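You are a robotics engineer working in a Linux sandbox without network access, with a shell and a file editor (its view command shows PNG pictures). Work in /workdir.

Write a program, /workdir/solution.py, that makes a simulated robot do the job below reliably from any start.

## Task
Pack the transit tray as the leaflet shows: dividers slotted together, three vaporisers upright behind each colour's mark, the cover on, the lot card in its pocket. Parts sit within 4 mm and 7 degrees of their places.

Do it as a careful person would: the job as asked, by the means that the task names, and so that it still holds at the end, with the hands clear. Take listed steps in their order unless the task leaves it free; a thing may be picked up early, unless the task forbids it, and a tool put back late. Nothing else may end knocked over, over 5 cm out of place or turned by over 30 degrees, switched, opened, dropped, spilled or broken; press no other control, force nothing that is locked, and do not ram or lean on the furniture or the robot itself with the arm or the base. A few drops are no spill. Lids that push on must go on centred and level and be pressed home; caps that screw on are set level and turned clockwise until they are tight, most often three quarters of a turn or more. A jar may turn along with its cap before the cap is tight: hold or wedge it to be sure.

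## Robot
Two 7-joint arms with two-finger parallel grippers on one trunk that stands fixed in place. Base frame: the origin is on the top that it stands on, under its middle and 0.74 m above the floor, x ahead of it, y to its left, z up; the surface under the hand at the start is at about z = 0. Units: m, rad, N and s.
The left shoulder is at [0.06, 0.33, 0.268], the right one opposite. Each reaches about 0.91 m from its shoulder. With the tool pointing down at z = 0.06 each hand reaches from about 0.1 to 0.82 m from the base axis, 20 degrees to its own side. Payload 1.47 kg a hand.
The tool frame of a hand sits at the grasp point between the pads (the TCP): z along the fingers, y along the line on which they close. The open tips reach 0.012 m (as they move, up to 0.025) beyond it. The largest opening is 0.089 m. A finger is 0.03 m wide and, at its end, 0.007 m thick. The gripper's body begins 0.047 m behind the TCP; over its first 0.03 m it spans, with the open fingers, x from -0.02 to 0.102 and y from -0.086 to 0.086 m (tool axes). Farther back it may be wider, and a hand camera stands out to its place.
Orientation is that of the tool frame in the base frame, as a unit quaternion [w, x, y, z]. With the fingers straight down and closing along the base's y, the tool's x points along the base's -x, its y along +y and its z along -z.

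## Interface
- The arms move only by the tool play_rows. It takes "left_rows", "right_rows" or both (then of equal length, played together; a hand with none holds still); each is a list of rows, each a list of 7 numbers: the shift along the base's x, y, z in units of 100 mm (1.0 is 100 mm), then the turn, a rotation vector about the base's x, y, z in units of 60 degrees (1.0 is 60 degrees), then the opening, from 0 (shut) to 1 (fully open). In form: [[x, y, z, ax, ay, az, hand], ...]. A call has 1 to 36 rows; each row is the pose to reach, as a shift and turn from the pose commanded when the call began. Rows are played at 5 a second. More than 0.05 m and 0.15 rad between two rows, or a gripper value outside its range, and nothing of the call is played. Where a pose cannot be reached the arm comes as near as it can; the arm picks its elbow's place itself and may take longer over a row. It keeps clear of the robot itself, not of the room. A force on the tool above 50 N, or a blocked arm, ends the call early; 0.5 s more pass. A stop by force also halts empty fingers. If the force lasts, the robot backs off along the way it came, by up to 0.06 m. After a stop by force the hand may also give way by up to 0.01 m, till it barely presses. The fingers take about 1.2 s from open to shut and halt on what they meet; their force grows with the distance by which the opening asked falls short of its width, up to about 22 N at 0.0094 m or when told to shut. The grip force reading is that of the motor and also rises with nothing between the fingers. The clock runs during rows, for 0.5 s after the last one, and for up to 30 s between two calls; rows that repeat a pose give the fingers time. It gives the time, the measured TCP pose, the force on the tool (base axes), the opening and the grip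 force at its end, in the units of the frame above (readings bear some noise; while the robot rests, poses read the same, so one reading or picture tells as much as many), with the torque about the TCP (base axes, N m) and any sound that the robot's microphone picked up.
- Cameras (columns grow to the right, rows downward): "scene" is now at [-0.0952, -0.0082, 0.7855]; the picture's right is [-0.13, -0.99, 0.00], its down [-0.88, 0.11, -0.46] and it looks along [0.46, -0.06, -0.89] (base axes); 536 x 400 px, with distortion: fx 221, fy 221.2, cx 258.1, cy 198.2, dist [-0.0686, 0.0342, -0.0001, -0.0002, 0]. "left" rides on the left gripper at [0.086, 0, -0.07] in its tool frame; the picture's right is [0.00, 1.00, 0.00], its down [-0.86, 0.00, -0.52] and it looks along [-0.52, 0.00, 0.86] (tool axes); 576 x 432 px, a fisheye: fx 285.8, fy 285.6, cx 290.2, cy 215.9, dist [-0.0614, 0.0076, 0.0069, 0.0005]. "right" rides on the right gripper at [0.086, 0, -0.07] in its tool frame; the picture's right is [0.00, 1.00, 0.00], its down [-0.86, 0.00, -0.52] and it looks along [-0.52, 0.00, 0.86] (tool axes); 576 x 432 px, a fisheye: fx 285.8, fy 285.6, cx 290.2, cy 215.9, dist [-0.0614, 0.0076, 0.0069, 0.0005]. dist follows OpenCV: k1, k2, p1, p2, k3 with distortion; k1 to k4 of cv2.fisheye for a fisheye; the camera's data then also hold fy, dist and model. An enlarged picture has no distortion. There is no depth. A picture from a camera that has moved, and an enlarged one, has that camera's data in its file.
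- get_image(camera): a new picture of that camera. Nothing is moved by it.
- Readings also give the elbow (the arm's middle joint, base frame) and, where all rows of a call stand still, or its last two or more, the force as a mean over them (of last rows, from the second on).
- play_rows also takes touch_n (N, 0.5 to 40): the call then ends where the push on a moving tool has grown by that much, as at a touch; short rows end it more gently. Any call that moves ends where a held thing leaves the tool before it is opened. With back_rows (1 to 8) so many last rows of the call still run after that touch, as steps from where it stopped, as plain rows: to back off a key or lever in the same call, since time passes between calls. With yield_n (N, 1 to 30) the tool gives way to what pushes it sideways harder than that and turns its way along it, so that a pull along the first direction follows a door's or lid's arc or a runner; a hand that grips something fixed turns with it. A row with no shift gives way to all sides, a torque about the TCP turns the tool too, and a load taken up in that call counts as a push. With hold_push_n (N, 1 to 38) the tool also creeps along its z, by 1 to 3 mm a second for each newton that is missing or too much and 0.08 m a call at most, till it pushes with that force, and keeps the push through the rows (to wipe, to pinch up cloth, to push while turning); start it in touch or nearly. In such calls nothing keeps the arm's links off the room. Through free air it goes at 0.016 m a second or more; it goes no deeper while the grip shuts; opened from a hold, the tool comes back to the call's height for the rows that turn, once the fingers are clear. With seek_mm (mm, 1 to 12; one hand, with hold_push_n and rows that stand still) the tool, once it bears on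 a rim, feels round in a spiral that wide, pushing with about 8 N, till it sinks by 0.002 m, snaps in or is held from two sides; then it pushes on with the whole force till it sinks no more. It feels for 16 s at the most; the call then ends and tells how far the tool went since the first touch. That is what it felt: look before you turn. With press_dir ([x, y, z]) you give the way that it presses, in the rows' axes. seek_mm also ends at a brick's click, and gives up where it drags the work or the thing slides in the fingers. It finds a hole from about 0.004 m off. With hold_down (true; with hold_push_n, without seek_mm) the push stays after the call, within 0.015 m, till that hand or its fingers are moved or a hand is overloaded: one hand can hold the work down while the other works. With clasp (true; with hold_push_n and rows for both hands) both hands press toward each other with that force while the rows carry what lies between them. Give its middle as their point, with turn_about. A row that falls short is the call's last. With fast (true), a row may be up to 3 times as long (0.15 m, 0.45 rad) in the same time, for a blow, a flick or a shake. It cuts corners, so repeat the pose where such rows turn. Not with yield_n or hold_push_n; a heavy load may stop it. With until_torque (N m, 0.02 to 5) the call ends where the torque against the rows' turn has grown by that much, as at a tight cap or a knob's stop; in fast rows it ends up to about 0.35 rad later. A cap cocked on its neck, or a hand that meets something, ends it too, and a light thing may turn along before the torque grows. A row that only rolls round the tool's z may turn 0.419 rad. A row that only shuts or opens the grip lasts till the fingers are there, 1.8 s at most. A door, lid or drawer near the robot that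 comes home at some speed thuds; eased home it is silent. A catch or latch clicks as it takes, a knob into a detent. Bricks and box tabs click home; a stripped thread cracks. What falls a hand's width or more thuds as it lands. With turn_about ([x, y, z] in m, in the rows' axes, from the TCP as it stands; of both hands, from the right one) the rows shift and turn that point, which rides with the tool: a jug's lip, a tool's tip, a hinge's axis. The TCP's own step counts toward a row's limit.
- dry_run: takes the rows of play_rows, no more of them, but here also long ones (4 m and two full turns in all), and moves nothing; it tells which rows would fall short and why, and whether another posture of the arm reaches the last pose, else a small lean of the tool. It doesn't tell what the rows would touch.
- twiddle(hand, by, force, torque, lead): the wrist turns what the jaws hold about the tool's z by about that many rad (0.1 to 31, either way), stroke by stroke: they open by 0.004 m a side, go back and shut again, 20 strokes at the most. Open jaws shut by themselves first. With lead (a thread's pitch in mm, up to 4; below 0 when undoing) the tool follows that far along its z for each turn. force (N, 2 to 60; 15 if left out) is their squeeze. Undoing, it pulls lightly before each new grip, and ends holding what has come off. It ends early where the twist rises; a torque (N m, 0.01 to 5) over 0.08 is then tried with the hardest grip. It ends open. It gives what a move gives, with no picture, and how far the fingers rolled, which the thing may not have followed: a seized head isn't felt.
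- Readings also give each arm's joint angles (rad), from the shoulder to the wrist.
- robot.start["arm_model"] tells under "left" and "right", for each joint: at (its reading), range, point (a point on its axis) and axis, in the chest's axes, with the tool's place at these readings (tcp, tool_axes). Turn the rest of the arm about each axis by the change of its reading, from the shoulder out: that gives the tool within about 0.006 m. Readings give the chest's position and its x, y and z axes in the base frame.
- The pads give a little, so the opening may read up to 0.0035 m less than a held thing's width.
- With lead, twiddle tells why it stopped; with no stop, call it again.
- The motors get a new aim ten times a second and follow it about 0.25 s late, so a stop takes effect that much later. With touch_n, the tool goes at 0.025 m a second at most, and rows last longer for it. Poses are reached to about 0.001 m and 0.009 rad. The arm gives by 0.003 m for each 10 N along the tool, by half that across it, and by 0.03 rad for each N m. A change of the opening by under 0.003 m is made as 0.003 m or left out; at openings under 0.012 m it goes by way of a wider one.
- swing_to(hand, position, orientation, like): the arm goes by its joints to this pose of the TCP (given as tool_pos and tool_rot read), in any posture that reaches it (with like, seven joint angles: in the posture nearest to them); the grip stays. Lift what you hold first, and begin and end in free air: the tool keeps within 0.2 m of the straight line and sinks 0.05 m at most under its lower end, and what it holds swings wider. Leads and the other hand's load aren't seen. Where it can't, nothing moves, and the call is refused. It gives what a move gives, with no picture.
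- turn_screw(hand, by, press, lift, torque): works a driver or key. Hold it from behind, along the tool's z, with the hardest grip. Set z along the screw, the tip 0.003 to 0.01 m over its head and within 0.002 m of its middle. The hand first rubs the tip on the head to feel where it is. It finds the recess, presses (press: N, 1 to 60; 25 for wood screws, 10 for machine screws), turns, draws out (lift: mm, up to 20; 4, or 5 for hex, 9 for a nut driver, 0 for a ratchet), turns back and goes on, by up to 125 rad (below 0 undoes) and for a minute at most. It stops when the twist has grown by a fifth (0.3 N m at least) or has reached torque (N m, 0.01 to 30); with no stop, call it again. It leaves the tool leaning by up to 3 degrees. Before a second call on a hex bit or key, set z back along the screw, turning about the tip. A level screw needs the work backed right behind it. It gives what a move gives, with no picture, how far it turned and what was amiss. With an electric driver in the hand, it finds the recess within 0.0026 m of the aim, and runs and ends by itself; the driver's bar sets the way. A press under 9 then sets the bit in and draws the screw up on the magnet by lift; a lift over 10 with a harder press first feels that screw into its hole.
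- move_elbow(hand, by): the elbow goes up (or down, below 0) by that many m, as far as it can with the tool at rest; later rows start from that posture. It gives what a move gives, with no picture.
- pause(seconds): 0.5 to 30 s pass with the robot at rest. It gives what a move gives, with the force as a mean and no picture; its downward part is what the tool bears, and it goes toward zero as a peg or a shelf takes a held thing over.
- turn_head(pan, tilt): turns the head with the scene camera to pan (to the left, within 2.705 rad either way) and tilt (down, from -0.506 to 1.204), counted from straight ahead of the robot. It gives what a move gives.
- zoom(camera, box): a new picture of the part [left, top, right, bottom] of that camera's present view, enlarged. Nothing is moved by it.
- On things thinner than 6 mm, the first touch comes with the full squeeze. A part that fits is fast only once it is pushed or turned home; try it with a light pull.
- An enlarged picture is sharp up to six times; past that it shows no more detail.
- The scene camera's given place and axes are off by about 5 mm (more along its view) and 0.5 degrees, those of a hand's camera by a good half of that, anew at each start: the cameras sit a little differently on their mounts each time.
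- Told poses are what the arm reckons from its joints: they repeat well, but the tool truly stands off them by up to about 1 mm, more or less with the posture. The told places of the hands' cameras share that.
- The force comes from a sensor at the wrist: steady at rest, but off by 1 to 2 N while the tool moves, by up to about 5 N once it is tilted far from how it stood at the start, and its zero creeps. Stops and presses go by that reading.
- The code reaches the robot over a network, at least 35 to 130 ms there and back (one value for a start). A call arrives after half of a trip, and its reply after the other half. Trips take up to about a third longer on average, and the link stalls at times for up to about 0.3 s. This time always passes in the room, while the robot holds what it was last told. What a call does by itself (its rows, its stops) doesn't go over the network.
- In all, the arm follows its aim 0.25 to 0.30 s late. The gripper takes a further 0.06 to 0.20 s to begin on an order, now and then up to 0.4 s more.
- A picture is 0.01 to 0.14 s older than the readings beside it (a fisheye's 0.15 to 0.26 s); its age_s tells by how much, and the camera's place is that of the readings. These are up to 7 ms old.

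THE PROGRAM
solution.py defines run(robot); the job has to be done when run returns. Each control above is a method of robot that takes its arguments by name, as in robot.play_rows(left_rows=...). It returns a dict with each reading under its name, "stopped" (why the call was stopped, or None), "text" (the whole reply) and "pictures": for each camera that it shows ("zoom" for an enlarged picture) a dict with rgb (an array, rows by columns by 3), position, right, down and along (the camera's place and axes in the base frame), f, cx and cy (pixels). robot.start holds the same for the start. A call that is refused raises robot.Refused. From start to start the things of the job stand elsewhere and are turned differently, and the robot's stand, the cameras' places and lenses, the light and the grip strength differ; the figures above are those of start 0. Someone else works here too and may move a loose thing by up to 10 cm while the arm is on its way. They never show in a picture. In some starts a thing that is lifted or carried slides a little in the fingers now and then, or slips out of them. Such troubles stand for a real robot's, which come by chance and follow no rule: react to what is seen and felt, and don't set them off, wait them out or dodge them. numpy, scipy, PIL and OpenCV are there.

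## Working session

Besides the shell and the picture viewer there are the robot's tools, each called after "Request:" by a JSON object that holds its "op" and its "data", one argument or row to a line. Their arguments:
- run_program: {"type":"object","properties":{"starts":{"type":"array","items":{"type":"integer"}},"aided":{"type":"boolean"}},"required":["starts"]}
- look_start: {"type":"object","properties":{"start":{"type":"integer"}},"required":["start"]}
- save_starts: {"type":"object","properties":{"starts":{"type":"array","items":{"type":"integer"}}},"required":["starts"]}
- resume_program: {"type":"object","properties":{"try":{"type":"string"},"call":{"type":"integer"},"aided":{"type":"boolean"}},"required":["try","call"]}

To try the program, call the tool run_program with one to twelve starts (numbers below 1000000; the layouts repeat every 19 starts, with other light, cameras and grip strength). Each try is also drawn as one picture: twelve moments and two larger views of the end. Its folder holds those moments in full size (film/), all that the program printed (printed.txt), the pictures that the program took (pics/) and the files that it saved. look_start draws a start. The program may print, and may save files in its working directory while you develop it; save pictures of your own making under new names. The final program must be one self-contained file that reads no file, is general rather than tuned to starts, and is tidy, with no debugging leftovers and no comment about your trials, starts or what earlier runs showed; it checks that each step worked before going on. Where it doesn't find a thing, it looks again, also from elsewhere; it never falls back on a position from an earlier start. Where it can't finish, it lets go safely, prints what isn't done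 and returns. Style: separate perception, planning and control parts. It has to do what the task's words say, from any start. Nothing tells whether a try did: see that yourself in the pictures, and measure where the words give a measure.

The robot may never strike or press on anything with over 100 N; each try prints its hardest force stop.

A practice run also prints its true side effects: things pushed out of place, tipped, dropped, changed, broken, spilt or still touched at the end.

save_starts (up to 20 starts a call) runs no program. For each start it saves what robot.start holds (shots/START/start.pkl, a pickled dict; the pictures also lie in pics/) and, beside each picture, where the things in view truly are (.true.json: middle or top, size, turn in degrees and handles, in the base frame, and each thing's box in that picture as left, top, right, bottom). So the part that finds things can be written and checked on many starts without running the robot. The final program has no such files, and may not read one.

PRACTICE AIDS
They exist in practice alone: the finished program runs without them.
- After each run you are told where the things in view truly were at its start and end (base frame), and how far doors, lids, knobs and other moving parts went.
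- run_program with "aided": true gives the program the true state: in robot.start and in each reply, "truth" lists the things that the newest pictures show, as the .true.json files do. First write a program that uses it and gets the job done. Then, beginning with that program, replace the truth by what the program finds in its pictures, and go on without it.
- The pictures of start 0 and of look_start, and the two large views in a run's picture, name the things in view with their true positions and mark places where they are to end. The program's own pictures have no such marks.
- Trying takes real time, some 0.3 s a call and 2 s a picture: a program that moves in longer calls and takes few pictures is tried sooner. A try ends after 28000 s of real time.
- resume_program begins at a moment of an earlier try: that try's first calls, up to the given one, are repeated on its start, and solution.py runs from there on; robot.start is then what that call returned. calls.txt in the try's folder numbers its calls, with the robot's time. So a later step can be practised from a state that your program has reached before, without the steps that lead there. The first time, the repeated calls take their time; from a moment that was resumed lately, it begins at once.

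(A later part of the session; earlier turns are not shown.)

```bash
cd /workdir && cat src/d_plan.py src/e_arm.py
```

```text
# =============================================================================
# Planning: what is where, and what is to go where
# =============================================================================

CARD_LEAN = np.radians(14.0)    # keeps the hand off the cover while the card goes in


@dataclass(eq=False)
class Part:
    """A part that still stands outside the tray."""
    kind: Kind
    pose: np.ndarray
    colour: str = ""

    def blocks(self, margin=0.0):
        return [b.at(self.pose) for b in bulk(self.kind, margin)]


@dataclass(eq=False)
class Place:
    """A part's place in the frame of the tray.

    The part is let go at the pose release. On its way there it meets a guide
    at each of the heights above that pose that guides lists.
    """
    kind: Kind
    seat: np.ndarray
    release: np.ndarray
    guides: tuple
    colour: str = ""
    filled: bool = False

    def __str__(self):
        return f"{self.colour} {self.kind.name}".strip()


def packing_list(marks):
    """All places, in the order of the leaflet."""
    crest = FLOOR + LONG.height
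    places = []
    for side in (1, -1):
        seat = shift(0, side * PITCH_Y / 2, FLOOR)
        places.append(Place(LONG, seat, seat, (RIM - FLOOR,)))
    for k in (0, -1, 1):
        seat = on_table(k * PITCH_X, 0, np.pi / 2, FLOOR)
        short_by = SHORT.height - SHORT.grip_z + 2.0    # the fingers don't fit between the long ones
        places.append(Place(SHORT, seat, seat @ shift(z=short_by),
                            (crest - FLOOR - short_by, RIM - FLOOR - short_by, 23.0 - short_by)))
    for k, colour in enumerate(marks):
        for row in (0, 1, -1):
            seat = shift((k - 1.5) * PITCH_X, row * PITCH_Y, FLOOR)
            places.append(Place(VAPORISER, seat, seat, (crest - FLOOR, RIM - FLOOR), colour))
    seat = shift(z=LEDGE)
    places.append(Place(COVER, seat, seat, (RIM - LEDGE,)))
    upright = turn(z=np.pi / 2)
    places.append(Place(CARD, shift(POCKET_X, 0, FLOOR) @ upright,
                        shift(POCKET_X - 0.7, 0, 16.0) @ turn(y=CARD_LEAN) @ upright, (POCKET_TOP - 16.0,)))
    return places


class Scene:
    """The tray, its places and the parts that are still outside it."""

    def __init__(self):
        self.tray = None
        self.places = []
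        self.loose = []

    def candidates(self, place):
        """The loose parts that may go to a place next; the rack is emptied from its front."""
        parts = [part for part in self.loose if part.kind is place.kind and part.colour == place.colour]
        return parts if place.kind is VAPORISER else parts[:1]

    def packed(self, *kinds):
        return [place for place in self.places if place.filled and (place.kind in kinds or not kinds)]

    def blocks(self, but=None, margin=0.0):
        """Blocks for all parts but one, whether loose or packed."""
        parts = [part for part in self.loose if part is not but]
        parts += [Part(place.kind, self.tray @ place.seat) for place in self.packed(LONG, SHORT, VAPORISER)
                  if place is not but]
        return [b for part in parts for b in part.blocks(margin)]


# =============================================================================
# Planning: the arms' reach, grasps and paths
# =============================================================================

CARRY_Z = 135.0         # of a carried part's underside
TRAVEL_Z = 300.0        # of the TCP when the arm swings
PILLARS = ((60.0, 330.0, 50.0), (60.0, -330.0, 50.0), (0.0, 0.0, 45.0))     # x, y, radius

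Route = namedtuple("Route", "cost model part hold width lookout grasp release")


class ArmModel:
    """The kinematics of one arm with its forearm at a given roll.

    Rolled over, the wrist stands beyond the hand, which spares the elbow close to the arm's base.
    """

    def __init__(self, start, side, forearm=0.0):
        model = start["arm_model"][side]
        chest = shift(*1000 * np.array(start["chest position"]))
        chest[:3, :3] = np.transpose(start["chest axes"])
        tool = shift(*1000 * np.array(model["tcp"]))
        tool[:3, :3] = Rotation.from_matrix(np.transpose(model["tool_axes"])).as_matrix()
        self.side, self.forearm, self.tool = side, forearm, chest @ tool
        self.rest, self.limits = np.array(model["at"]), np.array(model["range"])
        self.points = moved(chest, 1000 * np.array(model["point"]))
        self.axes = np.array(model["axis"]) @ chest[:3, :3].T
        self.base = self.points[0, :2]

    def forward(self, angles):
        """The tool's pose and the Jacobian."""
        chain, axes, points = np.eye(4), [], []
        for axis, point, angle in zip(self.axes, self.points, angles - self.rest):
            axes.append(chain[:3, :3] @ axis)
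            points.append(moved(chain, point))
            chain = chain @ shift(*point) @ turn(*axis * angle) @ shift(*-point)
        pose = chain @ self.tool
        return pose, np.vstack([np.cross(axes, pose[:3, 3] - points).T, np.transpose(axes)])

    def polar(self, pose):
        """The distance and the bearing of a pose from the arm's base."""
        x, y = pose[:2, 3] - self.base
        return np.hypot(x, y), np.arctan2(y, x)

    def roll(self, pose):
        """The hand's heading against the outward direction; the wrist ends near half a turn."""
        return wrap(heading(pose) - self.polar(pose)[1] + self.forearm * self.axes[0, 2])

    def posture(self, pose):
        """Joint angles for a pose, or None."""
        weights = np.array([1, 1, 1, 300, 300, 300]) / 1000
        angles = np.array([0.8, -0.5, -0.6, 2.4, self.forearm, -1.1, 0.0] if self.forearm else
                          [0.0, -0.3, 0.0, 2.2, 0.0, 1.3, 0.0])
        angles[0] += self.polar(pose)[1] * self.axes[0, 2]
        free = [0, 1, 2, 3, 5, 6] if self.forearm else [0, 1, 3, 4, 5, 6]
        angles[6] = rotation_between(self.forward(angles)[0], pose)[2] * self.forward(angles)[1][5, 6]
        for _ in range(40):
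            reached, jacobian = self.forward(angles)
            error = weights * np.r_[pose[:3, 3] - reached[:3, 3], rotation_between(reached, pose)]
            if np.linalg.norm(error) < 1e-4:
                angles[6] = wrap(angles[6])
                return angles
            slopes = weights[:, None] * jacobian[:, free]
            change = slopes.T @ np.linalg.solve(slopes @ slopes.T + 1e-4 * np.eye(6), error)
            angles[free] += change * min(1.0, 0.4 / abs(change).max())
        return None

    def strain(self, pose):
        """A cost that grows as a pose nears the ends of the arm's reach."""
        angles = self.posture(pose)
        if angles is None:
            return np.inf
        room = np.minimum(angles - self.limits[:, 0], self.limits[:, 1] - angles)
        folded = self.limits[3, 1] - angles[3]
        if min(room[[1, 4, 5, 6]]) < 0.06 or folded < -0.03:
            return np.inf
        span = pose[:2, 3] - self.base
        post = np.linalg.norm(self.base + span * np.clip(-self.base @ span / (span @ span), 0, 1))
        other_arm = np.linalg.norm(moved(pose, [(0, 0, 0), (60, 0, -70)])[:, :2] - self.base * (1, -1), axis=1)
        return (4 * ramp(post, 140.0, 95.0) + 6 * ramp(other_arm.min(), 235.0, 195.0)
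                + 3 * ramp(folded, 0.2, -0.03) + 3 * ramp(angles[3], 1.3, 0.6)
                + ramp(room[6], 0.7, 0.0) * (1 + 3 * ramp(folded, 0.15, -0.1) + 4 * bool(self.forearm)))

    def overhead(self, pose):
        """The pose at the travelling height that the arm swings to on its way to another."""
        beyond = max(0.0, 1.0 - 380.0 / self.polar(pose)[0]) * bool(self.forearm)
        return shift(*beyond * (self.base - pose[:2, 3]), max(0.0, TRAVEL_Z - pose[2, 3])) @ pose

    def path(self, start, end):
        """Poses from one to another that keep off the arm's base and the wrist's end stop."""
        (near, first), (far, last) = self.polar(start), self.polar(end)
        rolled = self.roll(end) - self.roll(start)
        if abs(wrap(heading(end) - heading(start))) < 0.3 and distance(start, end) < 60:
            rolled = wrap(rolled)
        yaw = last - first + rolled
        lean = rotation_between(turn(z=yaw) @ start, end)
        count = int(max(distance(start, end) / 27, (abs(yaw) + np.linalg.norm(lean)) / 0.09)) + 2
        poses = []
        for t in (1 - np.cos(np.pi * np.arange(1, count + 1) / count)) / 2:
            pose = turn(*lean * t) @ turn(z=yaw * t) @ start
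            pose[:3, 3] = (1 - t) * start[:3, 3] + t * end[:3, 3]
            outward = pose[:2, 3] - self.base
            pose[:2, 3] = self.base + outward * max(1.0, min(near, far, 260.0) / np.linalg.norm(outward))
            poses.append(pose)
        return poses


def clearance(pose, opening, obstacles):
    """The least distance of the hand at a pose from some blocks and from the robot's pillars."""
    hand = [b.at(pose) for b in hand_blocks(opening) + WRIST_BLOCKS]
    points = np.vstack([b.lattice(3) for b in hand])
    gaps = [(np.hypot(points[:, 0] - x, points[:, 1] - y) - radius).min() for x, y, radius in PILLARS]
    near = [b for b in obstacles if b.gap(pose[None, :3, 3])[0] < 130]
    if near:
        corners = np.vstack([b.lattice(3) for b in near])
        gaps += [b.gap(points).min() for b in near] + [b.gap(corners).min() for b in hand]
    return min(gaps)


def grasps(kind):
    """Ways to hold a part, as (cost, width, pose of the tool in the part's frame)."""
    ways = [(0.0, kind.width, 0.0, 0.0)]
    if kind is VAPORISER:
        ways += [(2.5, 22.6, np.pi / 2, 0.0)]
        ways += [(cost + 4 * abs(pitch), width, yaw, pitch) for cost, width, yaw, _ in ways
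                 for pitch in (-0.45, -0.25, 0.25, 0.45)]
    for cost, width, yaw, pitch in ways:
        for side in (0.0, np.pi):
            yield cost, width, (shift(z=kind.grip_z + 9 * abs(pitch)) @ turn(z=yaw + side) @ turn(y=pitch)
                                @ shift(z=FINGERTIP) @ POINT_DOWN)


def approach_opening(width):
    return width + (24.0 if width > 6 else 9.0)


def lookout(part, grasp):
    """The pose above a grasp from which the hand camera examines a part."""
    if part.kind is VAPORISER:
        return shift(z=60.0) @ grasp
    if part.kind is COVER:
        return shift(z=100.0) @ grasp
    return shift(*-30.0 * part.pose[:3, 1]) @ shift(z=140.0 - part.kind.grip_z) @ grasp


def lifted(part_pose, hold):
    """The tool's pose when a part has been raised along its own axis to the carrying height."""
    return part_pose @ shift(z=CARRY_Z - part_pose[2, 3]) @ inverse(hold)


def releases(scene, place):
    """The poses in which a part may be let go: all but the card fit either way round."""
    pose = scene.tray @ place.release
    return [pose] if place.kind is CARD else [pose, pose @ turn(z=np.pi)]


def routes(fees, scene, part, place):
    """The ways to take a part to its place; fees tells what using each arm's model costs."""
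    obstacles = scene.blocks(but=part)
    found = []
    for price, width, grip in grasps(part.kind):
        if found and price > min(route.cost for route in found) + 3.0:
            continue
        hold, grasp = inverse(grip), part.pose @ grip
        gap = clearance(grasp, approach_opening(width), obstacles)
        if gap < 0.5:
            continue
        price += 2 * ramp(gap, 12.0, 0.0) * (part.kind is VAPORISER)
        price += ramp(moved(grasp, CAMERA_MOUNT[:3, 3])[0], 480.0, 620.0)      # leaflets stand behind
        for (model, fee), release in itertools.product(fees.items(), releases(scene, place)):
            cost = price + fee
            cost += 3 * ramp(clearance(release @ grip, width, []), 15.0, -5.0)
            cost += 0.1 * abs(model.roll(release @ grip) - model.roll(grasp))
            cost += max(model.strain(grasp), model.strain(lifted(part.pose, hold)))
            cost += max(model.strain(release @ grip), model.strain(lifted(release, hold)))
            if np.isfinite(cost):
                found.append(Route(cost, model, part, hold, width, lookout(part, grasp), grasp,
                                   inverse(scene.tray) @ release))
    return found


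def slanted(kind, rim, slide, tilt, depth):
    """A divider's pose against its place, when it is tilted about its leading end at the rim's height."""
    return shift(slide + kind.half[0], 0, rim) @ turn(y=tilt) @ shift(-kind.half[0], 0, -depth)


def descent(start, end, care):
    """Heights from start down to end, closely spaced round those where a touch is likely."""
    heights, z = [], start
    while z > end + 1e-6:
        slow = any(-3.0 < z - level <= 3.5 + 1e-6 for level in care)
        ahead = [level + 3.5 for level in care if level + 3.5 < z - 1e-6]
        z = max(end, z - 1.2) if slow else max([end, z - 30.0] + ahead)
        heights += [z] * (2 if not slow and z in ahead else 1)
    return heights


def tray_viewpoints(model, scene):
    """Poses round the tray from which to calibrate a hand camera, by quarter turns."""
    obstacles = scene.blocks()
    for quarter in range(4):
        choices = []
        for swing, out in itertools.product((0.0, -0.5, 0.5), (35.0, 0.0, -35.0)):
            yaw = (quarter - 1) * np.pi / 2 + swing
            pose = (scene.tray @ turn(z=yaw) @ shift(out, 0, (200.0, 250.0)[quarter % 2]) @ POINT_DOWN)
            cost = model.strain(pose) + 5 * ramp(clearance(pose, FULL_OPENING, obstacles), 25.0, 0.0)
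            if cost < 5:
                choices.append((cost + abs(swing) + abs(out - 35) / 70, pose))
        yield [pose for _, pose in sorted(choices, key=lambda choice: choice[0])]


# =============================================================================
# Control: one arm
# =============================================================================

class Setback(Exception):
    """A step did not work out as planned."""


class Arm:
    """Moves one arm by absolute poses and takes pictures with its camera."""

    def __init__(self, robot, side):
        self.robot, self.side = robot, side
        self.plain, self.rolled_over = ArmModel(robot.start, side), ArmModel(robot.start, side, 2.8)
        self.model = self.plain
        self.reply = robot.start
        self.aim, self.opening = self.pose, min(self.width, FULL_OPENING)
        self.mount, self.calibrated = CAMERA_MOUNT, False
        self.lens = Lens(robot.start["pictures"][side])
        self.bench = bench_colour(robot.start["pictures"][side]["rgb"])

    def reading(self, name):
        return np.array(self.reply[f"{self.side}_{name}"], float)

    @property
    def pose(self):
        pose = shift(*1000 * self.reading("tool_pos"))
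        pose[:3, :3] = Rotation.from_quat(np.roll(self.reading("tool_rot"), -1)).as_matrix()
        return pose

    @property
    def width(self):
        return 1000 * float(self.reading("grip_width"))

    def rows(self, poses):
        """Rows for some poses, counted from the pose that is commanded now."""
        rows, before = [], np.zeros(3)
        for pose in poses:
            spin = rotation_between(self.aim, pose)
            other_way = spin * (1 - 2 * np.pi / max(np.linalg.norm(spin), 1e-9))
            before = min(spin, other_way, key=lambda s: np.linalg.norm(s - before))
            rows.append([*(pose[:3, 3] - self.aim[:3, 3]) / 100, *before / np.radians(60),
                         self.opening / FULL_OPENING])
        return {f"{self.side}_rows": np.array(rows).tolist()}

    def follow(self, poses, touch=None):
        """Plays a path; returns why it was stopped, or None."""
        options = {"touch_n": touch} if touch else {}
        for first in range(0, len(poses), 36):
            stretch = poses[first:first + 36]
            self.reply = self.robot.play_rows(**self.rows(stretch), **options)
            if self.reply["stopped"]:
                self.aim = self.pose
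                return self.reply["stopped"]
            self.aim = stretch[-1]
            if not touch and distance(self.aim, self.pose) > 1.3:
                self.aim = self.pose
        return None

    def move(self, pose):
        """Goes to a pose through free air."""
        stopped = self.follow(self.model.path(self.aim, pose))
        if stopped or distance(self.pose, pose) > 8.0:
            raise Setback(f"the {self.side} arm was held up: {stopped}")

    def lower(self, line, start, end, care, touch):
        """Feels its way down through the poses line(height); returns why it stopped."""
        stopped = self.follow([line(z) for z in descent(start, end, care)], touch)
        if stopped:
            rise = line(1.0)[:3, 3] - line(0.0)[:3, 3]
            self.aim = line((self.pose[:3, 3] - line(0.0)[:3, 3]) @ rise)
        return stopped

    def rise(self, z):
        if self.aim[2, 3] < z - 1.0:
            self.move(shift(z=z - self.aim[2, 3]) @ self.aim)

    def swing(self, pose, model):
        """Goes to a pose high over the things, by the joints or else along a path."""
        like = model.posture(pose)
        if like is None:
            return False
        try:
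            self.reply = self.robot.swing_to(
                hand=self.side, position=(pose[:3, 3] / 1000).tolist(),
                orientation=np.roll(Rotation.from_matrix(pose[:3, :3]).as_quat(), 1).tolist(),
                like=np.clip(like, *model.limits.T).tolist())
            self.aim = pose
        except self.robot.Refused:
            if self.reaches([pose]):
                self.follow(self.model.path(self.aim, pose))
        self.model = self.rolled_over if self.reading("joint angles")[4] > 1.8 else self.plain
        arrived = not self.reply["stopped"] and distance(pose, self.pose) < 3.0
        if not arrived:
            self.aim = self.pose
        return arrived

    def travel(self, pose, model=None):
        """Brings the empty hand to a pose over the things; False if it is out of reach."""
        model = model or self.plain
        turned = abs(model.roll(pose) - model.roll(self.aim))
        if distance(self.aim, pose) > 70.0 or turned > 0.5 or model is not self.model:
            self.rise(TRAVEL_Z)
            if not self.swing(model.overhead(pose), model):
                return False
        if distance(self.aim, pose) < 0.5 and np.linalg.norm(rotation_between(self.aim, pose)) < 0.005:
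            return True
        if not self.reaches([pose]):
            return False
        self.move(pose)
        return True

    def reaches(self, poses):
        """Whether the arm, from its present posture, can go through some poses in turn."""
        rows = []
        for start, end in zip([self.aim] + poses, poses):
            rows += self.model.path(start, end)[::-1][::5][::-1]
        return "every row is in reach" in self.robot.dry_run(**self.rows(rows[:36]))["text"]

    def grip(self, opening):
        self.opening = opening
        self.reply = self.robot.play_rows(**self.rows([self.aim] * 2))

    def look(self, points=None, lowest=400):
        """A wide view, or one that is enlarged on those of some points above a pixel row."""
        self.reply = self.robot.pause(seconds=0.5)
        if points is None:
            picture = self.robot.get_image(camera=self.side)["pictures"][self.side]
            self.bench = bench_colour(picture["rgb"])
        else:
            pixels = self.lens.project(moved(inverse(self.pose @ self.mount), points))
            pixels[:, 1] = np.minimum(pixels[:, 1], lowest)
            low, high = pixels.min(0) - 5, pixels.max(0) + 5
            half = np.clip((high - low).max() / 2, 48, self.lens.size[1] / 2)
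            middle = np.clip((low + high) / 2, half, self.lens.size - half)
            box = np.rint([*middle - half, *middle + half]).astype(int).tolist()
            picture = self.robot.zoom(camera=self.side, box=box)["pictures"]["zoom"]
        axes = Rotation.from_matrix(np.transpose([picture[k] for k in ("right", "down", "along")]))
        tool = self.pose
        tool[:3, :3] = axes.as_matrix() @ CAMERA_MOUNT[:3, :3].T
        return View(picture, tool, self.width, self.mount, self.bench)
```

```bash
cd /workdir && cat src/f_job.py src/z_dev.py
```

```text
# =============================================================================
# Control: the job
# =============================================================================

SURVEY = {"right": ((400, -420), (270, -420), (250, -160), (400, -160)),
          "left": ((400, 60), (250, 60), (270, 280), (400, 280))}
SURVEY_Z = 340.0
PARKED = {"left": shift(260, 680, 360) @ POINT_DOWN, "right": shift(260, -680, 360) @ POINT_DOWN}
ATTEMPTS = 4                    # for each part
TOUCH = {LONG.name: 10.0, SHORT.name: 10.0, VAPORISER.name: 6.0, COVER.name: 10.0, CARD.name: 3.0}
SEATED = {LONG.name: 8.0, SHORT.name: 6.0, VAPORISER.name: 12.0, COVER.name: 9.0, CARD.name: 2.5}
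PRESS = {LONG.name: 8.0, SHORT.name: 10.0, COVER.name: 25.0}
SLANT = {LONG.name: 0.07, SHORT.name: 0.06}
SLIDE = 1.4
DITHER = ((0, 0), (0, 0), (0.6, 0.4), (-0.6, -0.4), (1.1, -0.4), (-1.1, 0.4), (0, 0.9), (0, -0.9))

Load = namedtuple("Load", "arm route")


class Packer:
    def __init__(self, robot):
        self.arms = {side: Arm(robot, side) for side in ("left", "right")}
        self.scene = Scene()
        self.busy = None
        self.load = None

    def note(self, *words):
        pass

    # ---- Taking turns and looking round

    def use(self, side):
        """The arm of that side, with the other one out of its way."""
        for other in self.arms.values():
            if other.side != side and distance(other.aim, PARKED[other.side]) > 20:
                other.rise(SURVEY_Z)
                if not other.travel(PARKED[other.side]):
                    raise Setback(f"the {other.side} arm can't get out of the way")
        self.busy = side
        return self.arms[side]

    def survey(self):
        """Looks over the bench with both hand cameras and lists what stands where."""
        views = []
        for side in sorted(SURVEY, key=lambda side: side != self.busy):
            arm, spots = self.use(side), SURVEY[side]
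            arm.rise(SURVEY_Z)
            arm.grip(FULL_OPENING)
            views += [arm.look() for x, y in spots if arm.travel(shift(x, y, SURVEY_Z) @ POINT_DOWN)]
        plan, scene = Plan(views), self.scene
        tray = spot_tray(plan)[1]
        if scene.tray is None or distance(tray, scene.tray) > 12.0:
            scene.tray = tray
        scene.loose = []
        first = len(scene.packed(LONG, SHORT))
        rack = spot_rack(plan, first)[1]
        for k, kind in list(enumerate(RACK_ORDER))[first:]:
            scene.loose.append(Part(kind, rack @ shift(0, k * RACK_PITCH, RACK_FLOOR)))
        if not scene.packed(COVER):
            scene.loose.append(Part(COVER, spot_cover(plan)[1]))
        for colour in COLOURS:
            missing = 3 - sum(place.colour == colour for place in scene.packed())
            fits = find_vaporisers(views, plan, colour, scene.tray, missing) if missing else []
            scene.loose += [Part(VAPORISER, fit.pose, colour) for fit in fits]
        self.note("survey", views)

    def calibrate(self, arm, known=None):
        """Finds how a hand camera sits, from views of the tray; returns those views."""
        scene, views, poses = self.scene, [], []
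        clutter = scene.blocks(margin=2.0)
        arm.grip(FULL_OPENING)
        for choices in tray_viewpoints(arm.plain, scene):
            if any(arm.travel(pose) for pose in choices[:3]):
                views.append(arm.look(TRAY_BLOCK.at(scene.tray).lattice()))
                poses.append(fit_standing(views[-1], TRAY, scene.tray, clutter, 16.0, lift=12.0).pose)
        if len(views) < (3 if known is None else 1):
            return []
        mount, fit = fit_mount(views, poses, TRAY, clutter, known)
        self.note("calibrate", arm, mount, views, fit)
        if fit.quality < 0.45:
            return []
        scene.tray, arm.mount, arm.calibrated = fit.pose, mount, True
        for view in views:
            view.camera = view.tool @ mount
        return views

    def read_tray(self):
        """Calibrates both cameras on the empty tray and reads its colour marks."""
        scene = self.scene
        first, second = sorted(self.arms, key=lambda s: abs(self.arms[s].plain.polar(scene.tray)[0] - 400))
        views = self.calibrate(self.use(first))
        views += self.calibrate(self.use(second), scene.tray if views else None)
        if not views:
            raise Setback("it was not seen clearly")
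        facing = min(views, key=lambda view: moved(inverse(scene.tray), view.eye)[1])
        marks, clearness = read_marks(facing, scene.tray)
        self.note("marks", marks, clearness)
        if clearness < 0.3:
            raise Setback("the colour marks can't be read")
        scene.places = packing_list(marks)

    # ---- Picking up

    def approach(self, parts, place):
        """Brings a hand over one of some parts, in a posture from which it can take it to its place."""
        scene = self.scene
        fees = {}
        for side, arm in self.arms.items():
            fees[arm.plain] = 0.5 * (side != self.busy) + 6.0 * (not arm.calibrated)
            if arm.plain.polar(scene.tray @ place.seat)[0] < 280.0:
                fees[arm.rolled_over] = fees[arm.plain] + 0.8
        options = [route for part in parts for route in routes(fees, scene, part, place)]
        for route in sorted(options, key=lambda route: route.cost)[:12]:
            arm = self.use(route.model.side)
            release = scene.tray @ route.release
            if arm.travel(route.lookout, route.model) and arm.reaches(
                    [route.grasp, lifted(route.part.pose, route.hold), lifted(release, route.hold),
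                     release @ inverse(route.hold)]):
                self.note("route", route)
                return arm, route
            self.note("refused", route)
        raise Setback("no arm can take it to its place" if parts else "it can't be found")

    def examine(self, arm, part):
        """Measures the pose of the part under the hand."""
        kind = part.kind
        view = arm.look(np.vstack([b.lattice() for b in part.blocks(12.0)]))
        swing = (0.4, 0.1) if kind is VAPORISER else (0.1, 0.025)
        fit = fit_standing(view, kind.shape, part.pose, self.scene.blocks(but=part), 11.0, *swing)
        self.note("examine", view, part, fit)
        if fit.quality < 0.55:
            raise Setback("it is not where it was")
        return fit.pose

    def pick(self, place):
        """Grips a part for a place and lifts it."""
        parts = self.scene.candidates(place)
        for _ in range(3):
            arm, route = self.approach(parts, place)
            if abs(arm.opening - approach_opening(route.width)) > 1.0:
                arm.grip(approach_opening(route.width))
            part, expected = route.part, route.part.pose
            part.pose, parts = self.examine(arm, part), [part]
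            if abs(wrap(heading(part.pose) - heading(expected))) < 0.25:
                break
        grasp, kind = part.pose @ inverse(route.hold), part.kind
        depth = kind.height - kind.grip_z
        arm.move(shift(z=max(depth + 12.0, 125.0 - kind.grip_z)) @ grasp)
        if arm.lower(lambda z: shift(z=z) @ grasp, arm.aim[2, 3] - grasp[2, 3], 0.0, (depth,), 4.0):
            raise Setback("the fingers met something above it")
        arm.grip(0.0)
        self.note("gripped", arm.width, arm.reading("grasp_force"), arm.reading("force"))
        if not -1.0 < arm.width - route.width < 2.0:
            arm.grip(approach_opening(route.width))
            raise Setback("the fingers missed it")
        self.scene.loose.remove(part)
        self.load = Load(arm, route)
        arm.move(lifted(part.pose, route.hold))

    # ---- Putting in

    def sight(self, arm, kind, hold):
        """Measures, in one picture, the held part and the tray under it; returns the hold."""
        scene = self.scene
        held = [b.at(arm.pose @ hold) for b in bulk(kind)]
        view = arm.look(np.vstack([b.lattice() for b in held + [TRAY_BLOCK.at(scene.tray)]]), 300)
        part = fit_held(view, kind.shape, hold)
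        if kind is COVER:
            shape, clutter = LOAD, [bulk(COVER, 1.0)[1].at(view.tool @ part.pose)]
        else:
            shape = TRAY
            clutter = scene.blocks(margin=1.5) + [b.at(view.tool @ part.pose) for b in bulk(kind, 0.7)]
        tray = fit_standing(view, shape, scene.tray, clutter, 4.0, 0.03, 0.015)
        if tray.quality < 0.5 and kind is not COVER:
            tray = fit_standing(view, shape, scene.tray, clutter, 14.0)
        self.note("sight", view, kind, hold, part, tray, clutter, shape)
        if part.quality < 0.3:
            raise Setback("it does not sit in the fingers as it should")
        if tray.quality < (0.3 if kind is COVER else 0.4):
            raise Setback("the tray is not where it was")
        if kind is not COVER or distance(tray.pose, scene.tray) > 2.5:
            scene.tray = tray.pose
        return part.pose

    def lead_in(self, arm, place, goal, hold):
        """Leads a divider into its grooves, one end first; returns its height over the goal, or None."""
        kind, rim = place.kind, RIM - place.release[2, 3]
        tilt = SLANT[kind.name]
        depth = kind.half[0] * tilt

        def tool(slide, share, z=0.0):
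            return goal @ slanted(kind, rim, slide, tilt * share, depth - z) @ inverse(hold)

        start = place.guides[0] - rim + depth + 5.0
        arm.move(tool(-SLIDE, 1.0, start))
        stopped = arm.lower(lambda z: tool(-SLIDE, 1.0, z), start, 0.0, (start - 5.0, depth), 8.0)
        self.note("toe", bool(stopped), arm, goal, hold)
        if stopped:
            return None
        arm.follow([tool(slide, 1.0) for slide in np.linspace(-SLIDE, SLIDE, 4)])
        self.note("slid", False, arm, goal, hold)
        stopped = arm.follow([tool(SLIDE + 0.4 * t, 1.0 - t) for t in np.linspace(0.1, 1.0, 10)], 9.0)
        self.note("heel", bool(stopped), arm, goal, hold)
        return None if stopped else rim - depth

    def insert(self, place):
        """Lowers the held part into its place, and tries anew where it catches."""
        (arm, route), scene, kind = self.load, self.scene, place.kind
        divider = kind in (LONG, SHORT)
        arm.move(lifted(scene.tray @ route.release, route.hold))
        hold = self.sight(arm, kind, route.hold)
        height, poised = CARRY_Z - route.release[2, 3], place.guides[0] + 12.0
        overshoot = 0.0 if kind in (SHORT, CARD) else 2.5
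        for attempt, (dx, dy) in enumerate(DITHER):
            def line(z):
                return scene.tray @ route.release @ shift(dx, dy, z) @ inverse(hold)

            arm.move(line(height))
            if attempt or divider:
                if height > poised and arm.lower(line, height, poised, (), TOUCH[kind.name]):
                    raise Setback("something is in its way")
                height, hold = poised, self.sight(arm, kind, hold)
                arm.move(line(height))
            if divider:
                height = self.lead_in(arm, place, line(0.0) @ hold, hold)
                dx += SLIDE
            if height is not None:
                stopped = arm.lower(line, height, -overshoot, place.guides[divider:] + (0.0,), TOUCH[kind.name])
                left = (inverse(line(0.0) @ hold) @ arm.pose @ hold)[2, 3]
                self.note("lowered", bool(stopped), arm, line(0.0) @ hold, hold)
                if left < SEATED[kind.name]:
                    return
            height = poised
            arm.rise(line(height)[2, 3])
        raise Setback("it does not go in")

    def let_go(self):
        (arm, route), self.load = self.load, None
        arm.grip(route.width + 6.0)
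        away = arm.aim @ route.hold
        arm.move(away @ shift(z=max(50.0, 140.0 + FINGERTIP - arm.aim[2, 3])) @ inverse(route.hold))

    def put_back(self):
        """Sets the held part down where it was taken from."""
        arm, route = self.load

        def line(z):
            return route.part.pose @ shift(z=z) @ inverse(route.hold)

        height = CARRY_Z - route.part.pose[2, 3]
        arm.rise(line(height)[2, 3])
        arm.move(line(height))
        arm.lower(line, height, -2.0, (14.0, 0.0), 4.0)
        self.let_go()

    def press(self, arm, pose, force):
        """Presses down with shut fingers, whose tips should come to rest at a pose."""
        tool = pose @ shift(z=FINGERTIP) @ POINT_DOWN
        arm.grip(0.0)
        arm.move(shift(z=arm.aim[2, 3] - tool[2, 3]) @ tool)
        start = arm.aim[2, 3] - tool[2, 3]
        stopped = arm.lower(lambda z: shift(z=z) @ tool, start, -4.0, (12.0, 6.0, 0.0), force)
        left = arm.pose[2, 3] - tool[2, 3]
        self.note("pressed", bool(stopped), left, arm.reading("force"))
        arm.rise(tool[2, 3] + start)
        return left

    def right_card(self, arm):
        """Tips the leaning card upright with the side of the shut fingers and presses it home."""
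        def fingers(edge, z):
            return self.scene.tray @ shift(edge + 16.0, 0, z + FINGERTIP) @ POINT_DOWN

        top = FLOOR + CARD.height
        arm.grip(0.0)
        if not arm.travel(fingers(POCKET_X + 22.0, 135.0), arm.model):
            raise Setback("the card is out of reach")
        self.note("card", arm.look(block((90, 125), 40, (0, 70)).at(self.scene.tray).lattice()), [])
        arm.lower(lambda z: fingers(POCKET_X + 22.0, z), 135.0, top + 3.0, (), 4.0)
        stopped = arm.follow([fingers(edge, top + 3.0) for edge in np.linspace(POCKET_X + 21, POCKET_X + 2.5, 14)], 4.0)
        self.note("tipped", bool(stopped), arm.reading("force"))
        arm.rise(top + 25.0 + FINGERTIP)
        self.press(arm, self.scene.tray @ shift(POCKET_X + 12.0, 0, top), 5.0)
        arm.rise(140.0 + FINGERTIP)

    def confirm(self, arm, place):
        scene = self.scene
        seat = scene.tray @ place.seat
        view = arm.look(np.vstack([b.at(seat).lattice() for b in bulk(place.kind, 10.0)]))
        clutter = scene.blocks(but=place, margin=1.0) + [b.at(scene.tray) for b in TRAY.solids]
        fit = fit_standing(view, place.kind.shape, seat, clutter, 4.0, 0.03, 0.03)
        self.note("confirm", view, place, fit, clutter)

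    def transfer(self, place):
        """Takes a part to its place and checks that it sits there."""
        self.pick(place)
        arm, route = self.load
        self.insert(place)
        self.let_go()
        if place.kind.name in PRESS:
            top = self.scene.tray @ place.seat @ shift(z=place.kind.height)
            if abs(wrap(heading(top) - heading(arm.aim))) > np.pi / 2:
                top = top @ turn(z=np.pi)
            if self.press(arm, top, PRESS[place.kind.name]) > 2.5:
                raise Setback("it does not sit right down")
        if place.kind is CARD:
            self.right_card(arm)
        self.confirm(arm, place)
        place.filled = True

    # ---- The job, step by step

    def free_hands(self):
        """Puts back what is held and lifts the hands over the things."""
        if self.load and self.load.arm.width > self.load.route.width - 1.0:
            self.put_back()
        self.load = None
        for arm in self.arms.values():
            arm.rise(SURVEY_Z)

    def persist(self, what, step, surveyed=True):
        """Carries out a step; after a setback it looks the bench over and tries again."""
        for _ in range(ATTEMPTS):
            try:
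                if not surveyed:
                    self.free_hands()
                    self.survey()
                step()
                return True
            except Setback as setback:
                print(f"{what}: {setback}")
                self.note("SETBACK", str(setback))
                surveyed = False
        return False

    def work(self):
        if self.persist("tray", self.read_tray, surveyed=False):
            self.fill()
        self.free_hands()

    def fill(self):
        for place in self.scene.places:
            if not place.filled:
                self.note("start", place)
                if not self.persist(place, lambda: self.transfer(place)):
                    print("not done:", place)
                    return


def run(robot):
    Packer(robot).work()


# ---------------- development recorder (not part of the final program)
import pickle as _pk, time as _tm, traceback as _tb, base64 as _b64
np.set_printoptions(precision=1, suppress=True, linewidth=200)
_LOG = open("log.txt", "w")
_REC = []
_ST = {"calls": 0, "t": 0.0, "pic": 0}
def _p(*a): print(f"[{_ST['calls']:4d} {_ST['t']:6.1f}]", *a, file=_LOG, flush=True)
def _xyt(p): return np.r_[p[:2, 3], np.degrees(heading(p))]
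def _tw(p): return np.r_[p[:3, 3], np.degrees(rotation_between(np.eye(4), p))]
def _over(view, items, text):
    im = np.clip(view.rgb[:, :, ::-1] * 1.15, 0, 255).astype(np.uint8)
    for shape, pose, clutter in items:
        pts, px, nr, scale = visible_edges(view, shape, inverse(view.camera) @ pose, view.hand + list(clutter))
        if not len(px): continue
        off, _ = nearest_edges(view, px, nr, max(1.8, 0.6 * np.median(scale)))
        for (u, v), o, s in zip(px, off, scale):
            cv2.circle(im, (int(u * 16), int(v * 16)), 14, (0, 255, 0) if abs(o) < max(0.7, 0.35 * s) else (0, 0, 255), -1, cv2.LINE_AA, 4)
    cv2.putText(im, f"{_ST['calls']} {text}", (3, 14), 0, 0.5, (0, 255, 255), 1)
    cv2.imwrite(f"o{_ST['calls']:04d}_{text.split()[0]}{len(_REC)}.jpg", im)
def _rec(tag, view, **kw):
    _REC.append(dict(tag=tag, call=_ST["calls"], pic=view.meta, tool=view.tool, camera=view.camera, opening=view.opening, bench=view.bench, truth=_ST.get("truth"), **kw))
_oldinit = View.__init__
def _vinit(self, picture, tool, opening, mount, bench):
    _oldinit(self, picture, tool, opening, mount, bench)
    self.meta = dict(picture, rgb=cv2.imencode(".png", picture["rgb"])[1].tobytes()); self.opening = opening
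View.__init__ = _vinit
def _state(P):
    return dict(tray=P.scene.tray, busy=P.busy, loose=[(p.kind.name, p.pose, p.colour) for p in P.scene.loose],
                marks=[p.colour for p in P.scene.places if p.colour][::3], filled=[p.filled for p in P.scene.places],
                arms={s: dict(mount=a.mount, calibrated=a.calibrated, aim=a.aim, opening=a.opening, bench=a.bench) for s, a in P.arms.items()})
def _note(self, what, *a):
    if what == "calibrate":
        arm, mount, views, fit = a
        _p(what, arm.side, len(views), "mount", _tw(inverse(CAMERA_MOUNT) @ mount), "tray", _xyt(fit.pose), "q %.2f" % fit.quality)
        for v in views:
            v.camera = v.tool @ mount; _rec("cal", v, state=_state(self)); _over(v, [(TRAY, fit.pose, self.scene.blocks(margin=2))], "cal")
    elif what == "examine":
        view, part, fit = a
        _p(what, part.colour, part.kind.name, _xyt(fit.pose), "moved", _xyt(fit.pose) - _xyt(part.pose), "q %.2f" % fit.quality)
        _rec(what, view, kind=part.kind.name, colour=part.colour, guess=part.pose, fit=tuple(fit), state=_state(self))
        _over(view, [(part.kind.shape, fit.pose, self.scene.blocks(but=part))], "examine %.2f" % fit.quality)
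    elif what == "sight":
        view, kind, hold, part, tray, clutter, shape = a
        _p(what, "hold", _tw(inverse(hold) @ part.pose), "q %.2f" % part.quality, "tray", _xyt(inverse(self.scene.tray) @ tray.pose), "q %.2f" % tray.quality)
        _rec(what, view, kind=kind.name, hold=hold, part=tuple(part), tray=tuple(tray), state=_state(self))
        if _ST.get("truth") is not None:
            arm = self.load.arm; wide = arm.look(); _rec("wide", wide, kind=kind.name, hold=self.load.route.hold, state=_state(self))
            c = moved(view.tool @ self.load.route.hold, (0, 0, kind.height / 2))
            for t in _ST["truth"]:
                at = np.array(t.get("centre", t.get("top"))) * 1e3
                if np.linalg.norm(at - c) < 25: _p("  TRUTH", t["name"], (view.tool @ self.load.route.hold)[:3, :3].T @ (at - c), t.get("size"))
        _over(view, [(kind.shape, view.tool @ part.pose, []), (shape, tray.pose, clutter)], "sight %.2f %.2f" % (part.quality, tray.quality))
    elif what in ("toe", "slid", "heel", "lowered"):
        st, arm, goal, hold = a; R = (goal[:3, :3]).T
        _p(" ", what, "STOP" if st else "", "at", _tw(inverse(goal) @ arm.pose @ hold), "F", R @ arm.reading("force"), "T", R @ arm.reading("wrist_torque") * 100, "w %.1f" % arm.width)
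    elif what == "confirm":
        view, place, fit, clutter = a
        _p(what, _xyt(inverse(self.scene.tray @ place.seat) @ fit.pose), "q %.2f" % fit.quality)
        _rec(what, view, place=self.scene.places.index(place), fit=tuple(fit), state=_state(self))
        _over(view, [(place.kind.shape, fit.pose, clutter)], "confirm %.2f" % fit.quality)
    elif what == "survey":
        _p(what, len(a[0]), "tray", _xyt(self.scene.tray), " ".join("%s(%.0f,%.0f)" % ((p.colour or p.kind.name)[0], *p.pose[:2, 3]) for p in self.scene.loose))
        for v in a[0]: _rec(what, v, state=_state(self))
    elif what == "start":
        _p("=====", a[0]); _REC.append(dict(tag="state", call=_ST["calls"], state=_state(self)))
    elif what in ("refused", "route"):
        r = a[0]; _p(what, r.model.side, r.model.forearm, "cost %.1f" % r.cost, "w", r.width, "grasp", _xyt(r.grasp), "tilt %.0f" % np.degrees(np.arccos(-r.grasp[2, 2])), _ST.get("dry", "")[:200] if what == "refused" else "")
    elif a and isinstance(a[0], View):
        _rec(what, a[0], state=_state(self)); _over(a[0], a[1], what); _p(what, *a[2:])
    else:
        _p(what, *[("%.1f" % x if isinstance(x, float) else x) for x in a])
Packer.note = _note
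class _Spy:
    def __init__(s, r): s._r = r; s.start = r.start; s.Refused = r.Refused
    def __getattr__(s, n):
        f = getattr(s._r, n)
        def g(**k):
            try: o = f(**k)
            except s._r.Refused as e:
                _ST["dry"] = str(e); _p("REFUSED", n, str(e)[:200]); raise
            _ST["calls"] += 1; _ST["t"] = o.get("time_s", _ST["t"])
            if n == "dry_run":
                _ST["dry"] = o["text"]
                if "every row is in reach" not in o["text"]: _p("DRY", list(k), " ".join(o["text"].split())[:330])
            if n == "play_rows" and "short" in o["text"] and not o.get("stopped"): _p("SHORT", [l for l in o["text"].split("\n") if "short" in l][0][:200])
            if n in ("zoom", "get_image") and "truth" in o: _ST["truth"] = o["truth"].get("things") if isinstance(o["truth"], dict) else o["truth"]
            if o.get("stopped") and "as much as was asked" not in str(o["stopped"]): _p("STOP", n, o["stopped"])
            if n != "dry_run" and ("sound" in o["text"].lower() or "heard" in o["text"].lower()): _p("SOUND", [l for l in o["text"].split("\n") if "sound" in l.lower() or "heard" in l.lower()])
            return o
        return g
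def _resume(robot):
    st, first, call = _pk.loads(_b64.b64decode(RESUME))
    _ST["calls"] = call
    _REC.append(dict(tag="first", start={**first, "pictures": {k: dict(v) for k, v in first["pictures"].items()}}))
    for side in ("left", "right"): first["pictures"][side]["rgb"] = np.zeros((432, 576, 3), np.uint8)
    robot.start = {**first, **{k: v for k, v in robot.start.items() if k != "pictures"}, "arm_model": first["arm_model"]}
    P = Packer(robot); K = {k.name: k for k in (LONG, SHORT, CARD, VAPORISER, COVER)}
    P.scene.tray, P.busy = np.array(st["tray"]), st["busy"]
    P.scene.loose = [Part(K[n], np.array(p), c) for n, p, c in st["loose"]]; P.scene.places = packing_list(st["marks"])
    for p, f in zip(P.scene.places, st["filled"]): p.filled = f
    for side, d in st["arms"].items():
        for k, v in d.items(): setattr(P.arms[side], k, np.array(v) if isinstance(v, list) else v)
        if P.arms[side].reading("joint angles")[4] > 1.8: P.arms[side].model = P.arms[side].rolled_over
    RESUME_HOOK(P)
def _snap(P, name, point, half=45):
    """zoomed head camera picture round a point"""
    robot = P.arms["left"].robot
    if "scene" not in _ST: _ST["scene"] = robot.get_image(camera="scene")["pictures"]["scene"]
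    p = _ST["scene"]; d = np.array(point) / 1e3 - p["position"]
    u, v = p["cx"] + p["f"] * (d @ p["right"]) / (d @ p["along"]), p["cy"] + p["f"] * (d @ p["down"]) / (d @ p["along"])
    im = robot.zoom(camera="scene", box=[int(u - half), int(v - half * .75), int(u + half), int(v + half * .75)])["pictures"]["zoom"]["rgb"]
    cv2.imwrite(f"x{_ST['calls']:04d}_{name}.jpg", im[:, :, ::-1])
def RESUME_HOOK(P): P.fill()
RESUME = ""
_run = run
def run(robot):
    t0 = _tm.time()
    if not RESUME: _REC.append(dict(tag="first", start={**robot.start, "pictures": {k: dict(v, rgb=None) for k, v in robot.start["pictures"].items()}}))
    try:
        if RESUME: _resume(_Spy(robot))
        else: _run(_Spy(robot))
    except Exception:
        _p(_tb.format_exc()); print(_tb.format_exc().strip().split("\n")[-1])
    _p("end; real %.0f s" % (_tm.time() - t0))
    _pk.dump(_REC, open("rec.pkl", "wb"))
```

```bash
cd /workdir && cat dev.py ed.py resume.py summ.py build.sh; cat t20.py t8.py; ls; ls runs | tail -40
```

```text
import glob,pickle,sys,time,types,json,os
import numpy as np,cv2,mont
src=''.join(open(f).read() for f in sorted(glob.glob('/workdir/src/[a-y]_*.py')))
open('/workdir/core.py','w').write(src)
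from core import *
np.set_printoptions(precision=2,suppress=True,linewidth=200)
def tool_of(pic,pos):
    C=np.eye(4);C[:3,:3]=Rotation.from_matrix(np.c_[pic['right'],pic['down'],pic['along']]).as_matrix()
    T=C@inverse(CAMERA_MOUNT);T[:3,3]=np.array(pos)*1e3;return T
def survey_views(s):
    return [View(p,tool_of(p,st[c+'_tool_pos']),st[c+'_grip_width']*1e3,CAMERA_MOUNT,bench_colour(p['rgb'])) for c,p,st in pickle.load(open(f'/workdir/runs/006_start{s}/log.pkl','rb'))]
def xyt(p): return np.r_[p[:2,3],np.degrees(heading(p))]
def overlay(view,items,sc=1.0,gain=1.2,text=''):
    im=cv2.resize(np.clip(view.rgb[:,:,::-1]*float(gain),0,255).astype(np.uint8),None,fx=sc,fy=sc,interpolation=cv2.INTER_CUBIC)
    for shape,pose,clutter in items:
        pts,px,nr,scale=visible_edges(view,shape,inverse(view.camera)@pose,view.hand+list(clutter))
        if not len(px): continue
        off,_=nearest_edges(view,px,nr,max(1.8,0.6*np.median(scale)))
        for (u,v),o,s in zip((px+0.5)*sc-0.5,off,scale):
            cv2.circle(im,(int(u*16),int(v*16)),16,(0,255,0) if abs(o)<max(0.7,0.35*s) else (0,0,255),-1,cv2.LINE_AA,4)
    cv2.putText(im,text,(3,14),0,0.5,(0,255,255),1)
    return im

KINDS={k.name:k for k in(LONG,SHORT,CARD,VAPORISER,COVER)}
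def recs(run,tag=None): return [r for r in pickle.load(open(f'/workdir/runs/{run}/rec.pkl','rb')) if tag is None or r['tag'] in tag.split(',')]
def rview(r,mount=None):
    p=dict(r['pic'],rgb=cv2.imdecode(np.frombuffer(r['pic']['rgb'],np.uint8),1))
    return View(p,r['tool'],r['opening'],inverse(r['tool'])@r['camera'] if mount is None else mount,r['bench'])
def rscene(r):
    st=r['state'];sc=Scene();sc.tray=st['tray'];sc.loose=[Part(KINDS[n],p,c) for n,p,c in st['loose']]
    if st['marks']:
        sc.places=packing_list(st['marks'])
        for p,f in zip(sc.places,st['filled']): p.filled=f
    return sc
def tw(p): return np.r_[p[:3,3],np.degrees(rotation_between(np.eye(4),p))]
def sub(p,a,b):
    s=open(p).read(); assert s.count(a)==1,(p,a,s.count(a)); open(p,'w').write(s.replace(a,b))
def between(p,a,b,new):
    s=open(p).read(); i=s.index(a); j=s.index(b,i) if b else len(s); open(p,'w').write(s[:i]+new+s[j:])
A,B,C,D,E,F,Z=['/workdir/src/'+n for in_ in [0] for n in 'a_head.py b_shapes.py c_see.py d_plan.py e_arm.py f_job.py z_dev.py'.split()]
"""usage: resume.py RUN (pK | CALL) [hook.py] -> builds solution.py to resume at place K or at a call"""
import sys,pickle,base64,subprocess,numpy as np,os
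run,k=sys.argv[1],sys.argv[2];R=pickle.load(open(f'runs/{run}/rec.pkl','rb'))
first=[r for r in R if r['tag']=='first'][0]['start']
if k[0]=='p': r=[r for r in R if r['tag']=='state' and sum(r['state']['filled'])==int(k[1:])][0];call=r['call']
else:
    call=int(k);r=[r for r in R if 'state' in r and r['call']<=call][-1]
    for d in r['state']['arms'].values(): d.pop('aim')
def plain(x):
    if isinstance(x,dict): return {a:plain(b) for a,b in x.items()}
    if isinstance(x,(list,tuple)): return [plain(a) for a in x]
    return x.tolist() if isinstance(x,(np.ndarray,np.generic)) else x
subprocess.run('./build.sh');s=open('solution.py').read()
s=s.replace('RESUME = ""','RESUME = "%s"'%base64.b64encode(pickle.dumps((plain(r['state']),plain(first),call))).decode())
if len(sys.argv)>3: s+='\n'+open(sys.argv[3]).read()
open('solution.py','w').write(s);print('resume at call',call)
import sys,glob,re
for d in sorted(glob.glob(f'/workdir/runs/{sys.argv[1]}_start*'),key=lambda d:int(d.split('start')[1])):
    try: L=open(d+'/log.txt').read().split('\n')
    except OSError: print(d,'no log');continue
    n=sum('=====' in l for l in L);s=int(d.split('start')[1])
    print(f'== {s} (L{s%19}) places {n}',[l for l in L if l][-1][:60])
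    cur=''
    for l in L:
        if '=====' in l: cur=l.split('===== ')[1]
        if re.search('SETBACK|Error|SOUND|SHORT|STOP',l) and not re.search(r'lowered|STOP play_rows stopped in row \d+ \(\w+ hand\): the held',l): print('    ',cur[:14],re.sub(r'\s+',' ',l)[:130])
#!/bin/bash
cd /workdir && cat src/[a-y]_*.py src/z_dev.py > solution.py && python3 -c "import ast;ast.parse(open('solution.py').read())" && wc -l solution.py
from dev import *
from truth import truth
def scene_of(s):
    T=truth(s);sc=Scene();K={k.name:k for k in(LONG,SHORT,CARD,VAPORISER)}
    for t in T:
        p=on_table(t['centre'][0]*1e3,t['centre'][1]*1e3,np.radians(t['yaw']))
        if 'tray' in t['name']: sc.tray=p@shift(-7)
        elif 'vapor' in t['name']: sc.loose.append(Part(VAPORISER,p,t['name'].split()[0]))
        elif t['name'] in K: sc.loose.append(Part(K[t['name']],shift(z=3.9)@p))
    sc.loose.sort(key=lambda p:p.pose[0,3]);sc.places=packing_list(COLOURS);return sc
if __name__=='__main__':
  for s,ip,k in ((15,4,4),(15,3,3),(9,18,5),(1,18,5)):
    st=pickle.load(open(f'shots/{s}/start.pkl','rb'));sc=scene_of(s);pl=sc.places[ip];part=[p for p in sc.loose if p.kind is not VAPORISER][k]
    print('==',s,pl)
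    for m in [ArmModel(st,'right'),ArmModel(st,'right',2.8),ArmModel(st,'left')]:
        for c,w,g in grasps(part.kind):
            print(m.side,m.forearm,'grasp',m.posture(part.pose@g),'%.1f %.1f'%(m.strain(part.pose@g),m.strain(lifted(part.pose,inverse(g)))))
            for r in releases(sc,pl)[:1]: print('       rel',m.posture(r@g),'%.1f %.1f'%(m.strain(r@g),m.strain(lifted(r,inverse(g)))),'clear %.0f'%clearance(r@g,w,[]))
from dev import *
from truth import truth
for s in range(19):
    st=pickle.load(open(f'shots/{s}/start.pkl','rb'));M=[ArmModel(st,x) for x in('left','right')];T=truth(s);sc=Scene()
    K={k.name:k for k in(LONG,SHORT,CARD,VAPORISER)}
    for t in T:
        p=on_table(t['centre'][0]*1e3,t['centre'][1]*1e3,np.radians(t['yaw']))
        if 'tray' in t['name']: sc.tray=p@shift(-7)
        elif 'vapor' in t['name']: sc.loose.append(Part(VAPORISER,p,t['name'].split()[0]))
        elif t['name'] in K: sc.loose.append(Part(K[t['name']],shift(z=3.9)@p))
    sc.loose.sort(key=lambda p:p.pose[0,3]);sc.places=packing_list(COLOURS);out=[];busy='right';t0=time.time()
    for pl in sc.places:
        part=next((p for p in sc.loose if p.kind is pl.kind and p.colour==pl.colour),None)
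        if part is None: continue
        R=sorted(routes({m:0.5*(m.side!=busy)+0.8*bool(m.forearm) for m in M+[ArmModel(st,m.side,2.8) for m in M if m.polar(sc.tray@pl.seat)[0]<280]},sc,part,pl),key=lambda r:r.cost);sc.loose.remove(part)
        if not R: out.append('NONE(%s)'%pl);continue
        r=R[0];busy=r.model.side;tl=np.degrees(np.arccos(min(1,-r.grasp[2,2])))
        out.append('%s%.1f%s%s'%(r.model.side[0].upper() if r.model.forearm else r.model.side[0],r.cost,'W' if r.width>20 else '','p%.0f'%tl if tl>1 else ''))
    print(s,' '.join(out),'| cal',[[len(c) for c in tray_viewpoints(m,sc)] for m in M],'%.0fs'%(time.time()-t0))
build.sh
core.py
dev.py
e1.py
e2.py
e3.py
ed.py
explore1.py
fitlib.py
h1.py
h2.py
h3.py
h_lim.py
k1.py
k2.py
lib0.py
m1.py
m2.py
m3.py
m4.py
m5.py
m6.py
m7.py
m8.py
mont.py
pics
resume.py
runs
shots
showlog.py
solution.py
src
start0
summ.py
t1.py
t10.py
t11.py
t12.py
t13.py
t14.py
t15.py
t16.py
t17.py
t18.py
t19.py
t2.py
t20.py
t3.py
t4.py
t5.py
t6.py
t7.py
t8.py
t9.py
traypar.pkl
truth.py
v
006_start4
006_start5
006_start6
006_start9
007_start15
008_start0
008_start15
009_start0
009_start15
009_start4
010_start19
010_start20
010_start21
010_start22
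010_start23
010_start25
010_start26
010_start28
010_start30
010_start32
010_start33
010_start36
011_start19
012_start19
013_start25
013_start32
014_start13
014_start14
015_start38
015_start39
015_start41
015_start42
015_start44
015_start47
015_start49
015_start51
015_start52
015_start53
015_start54
015_start55
```

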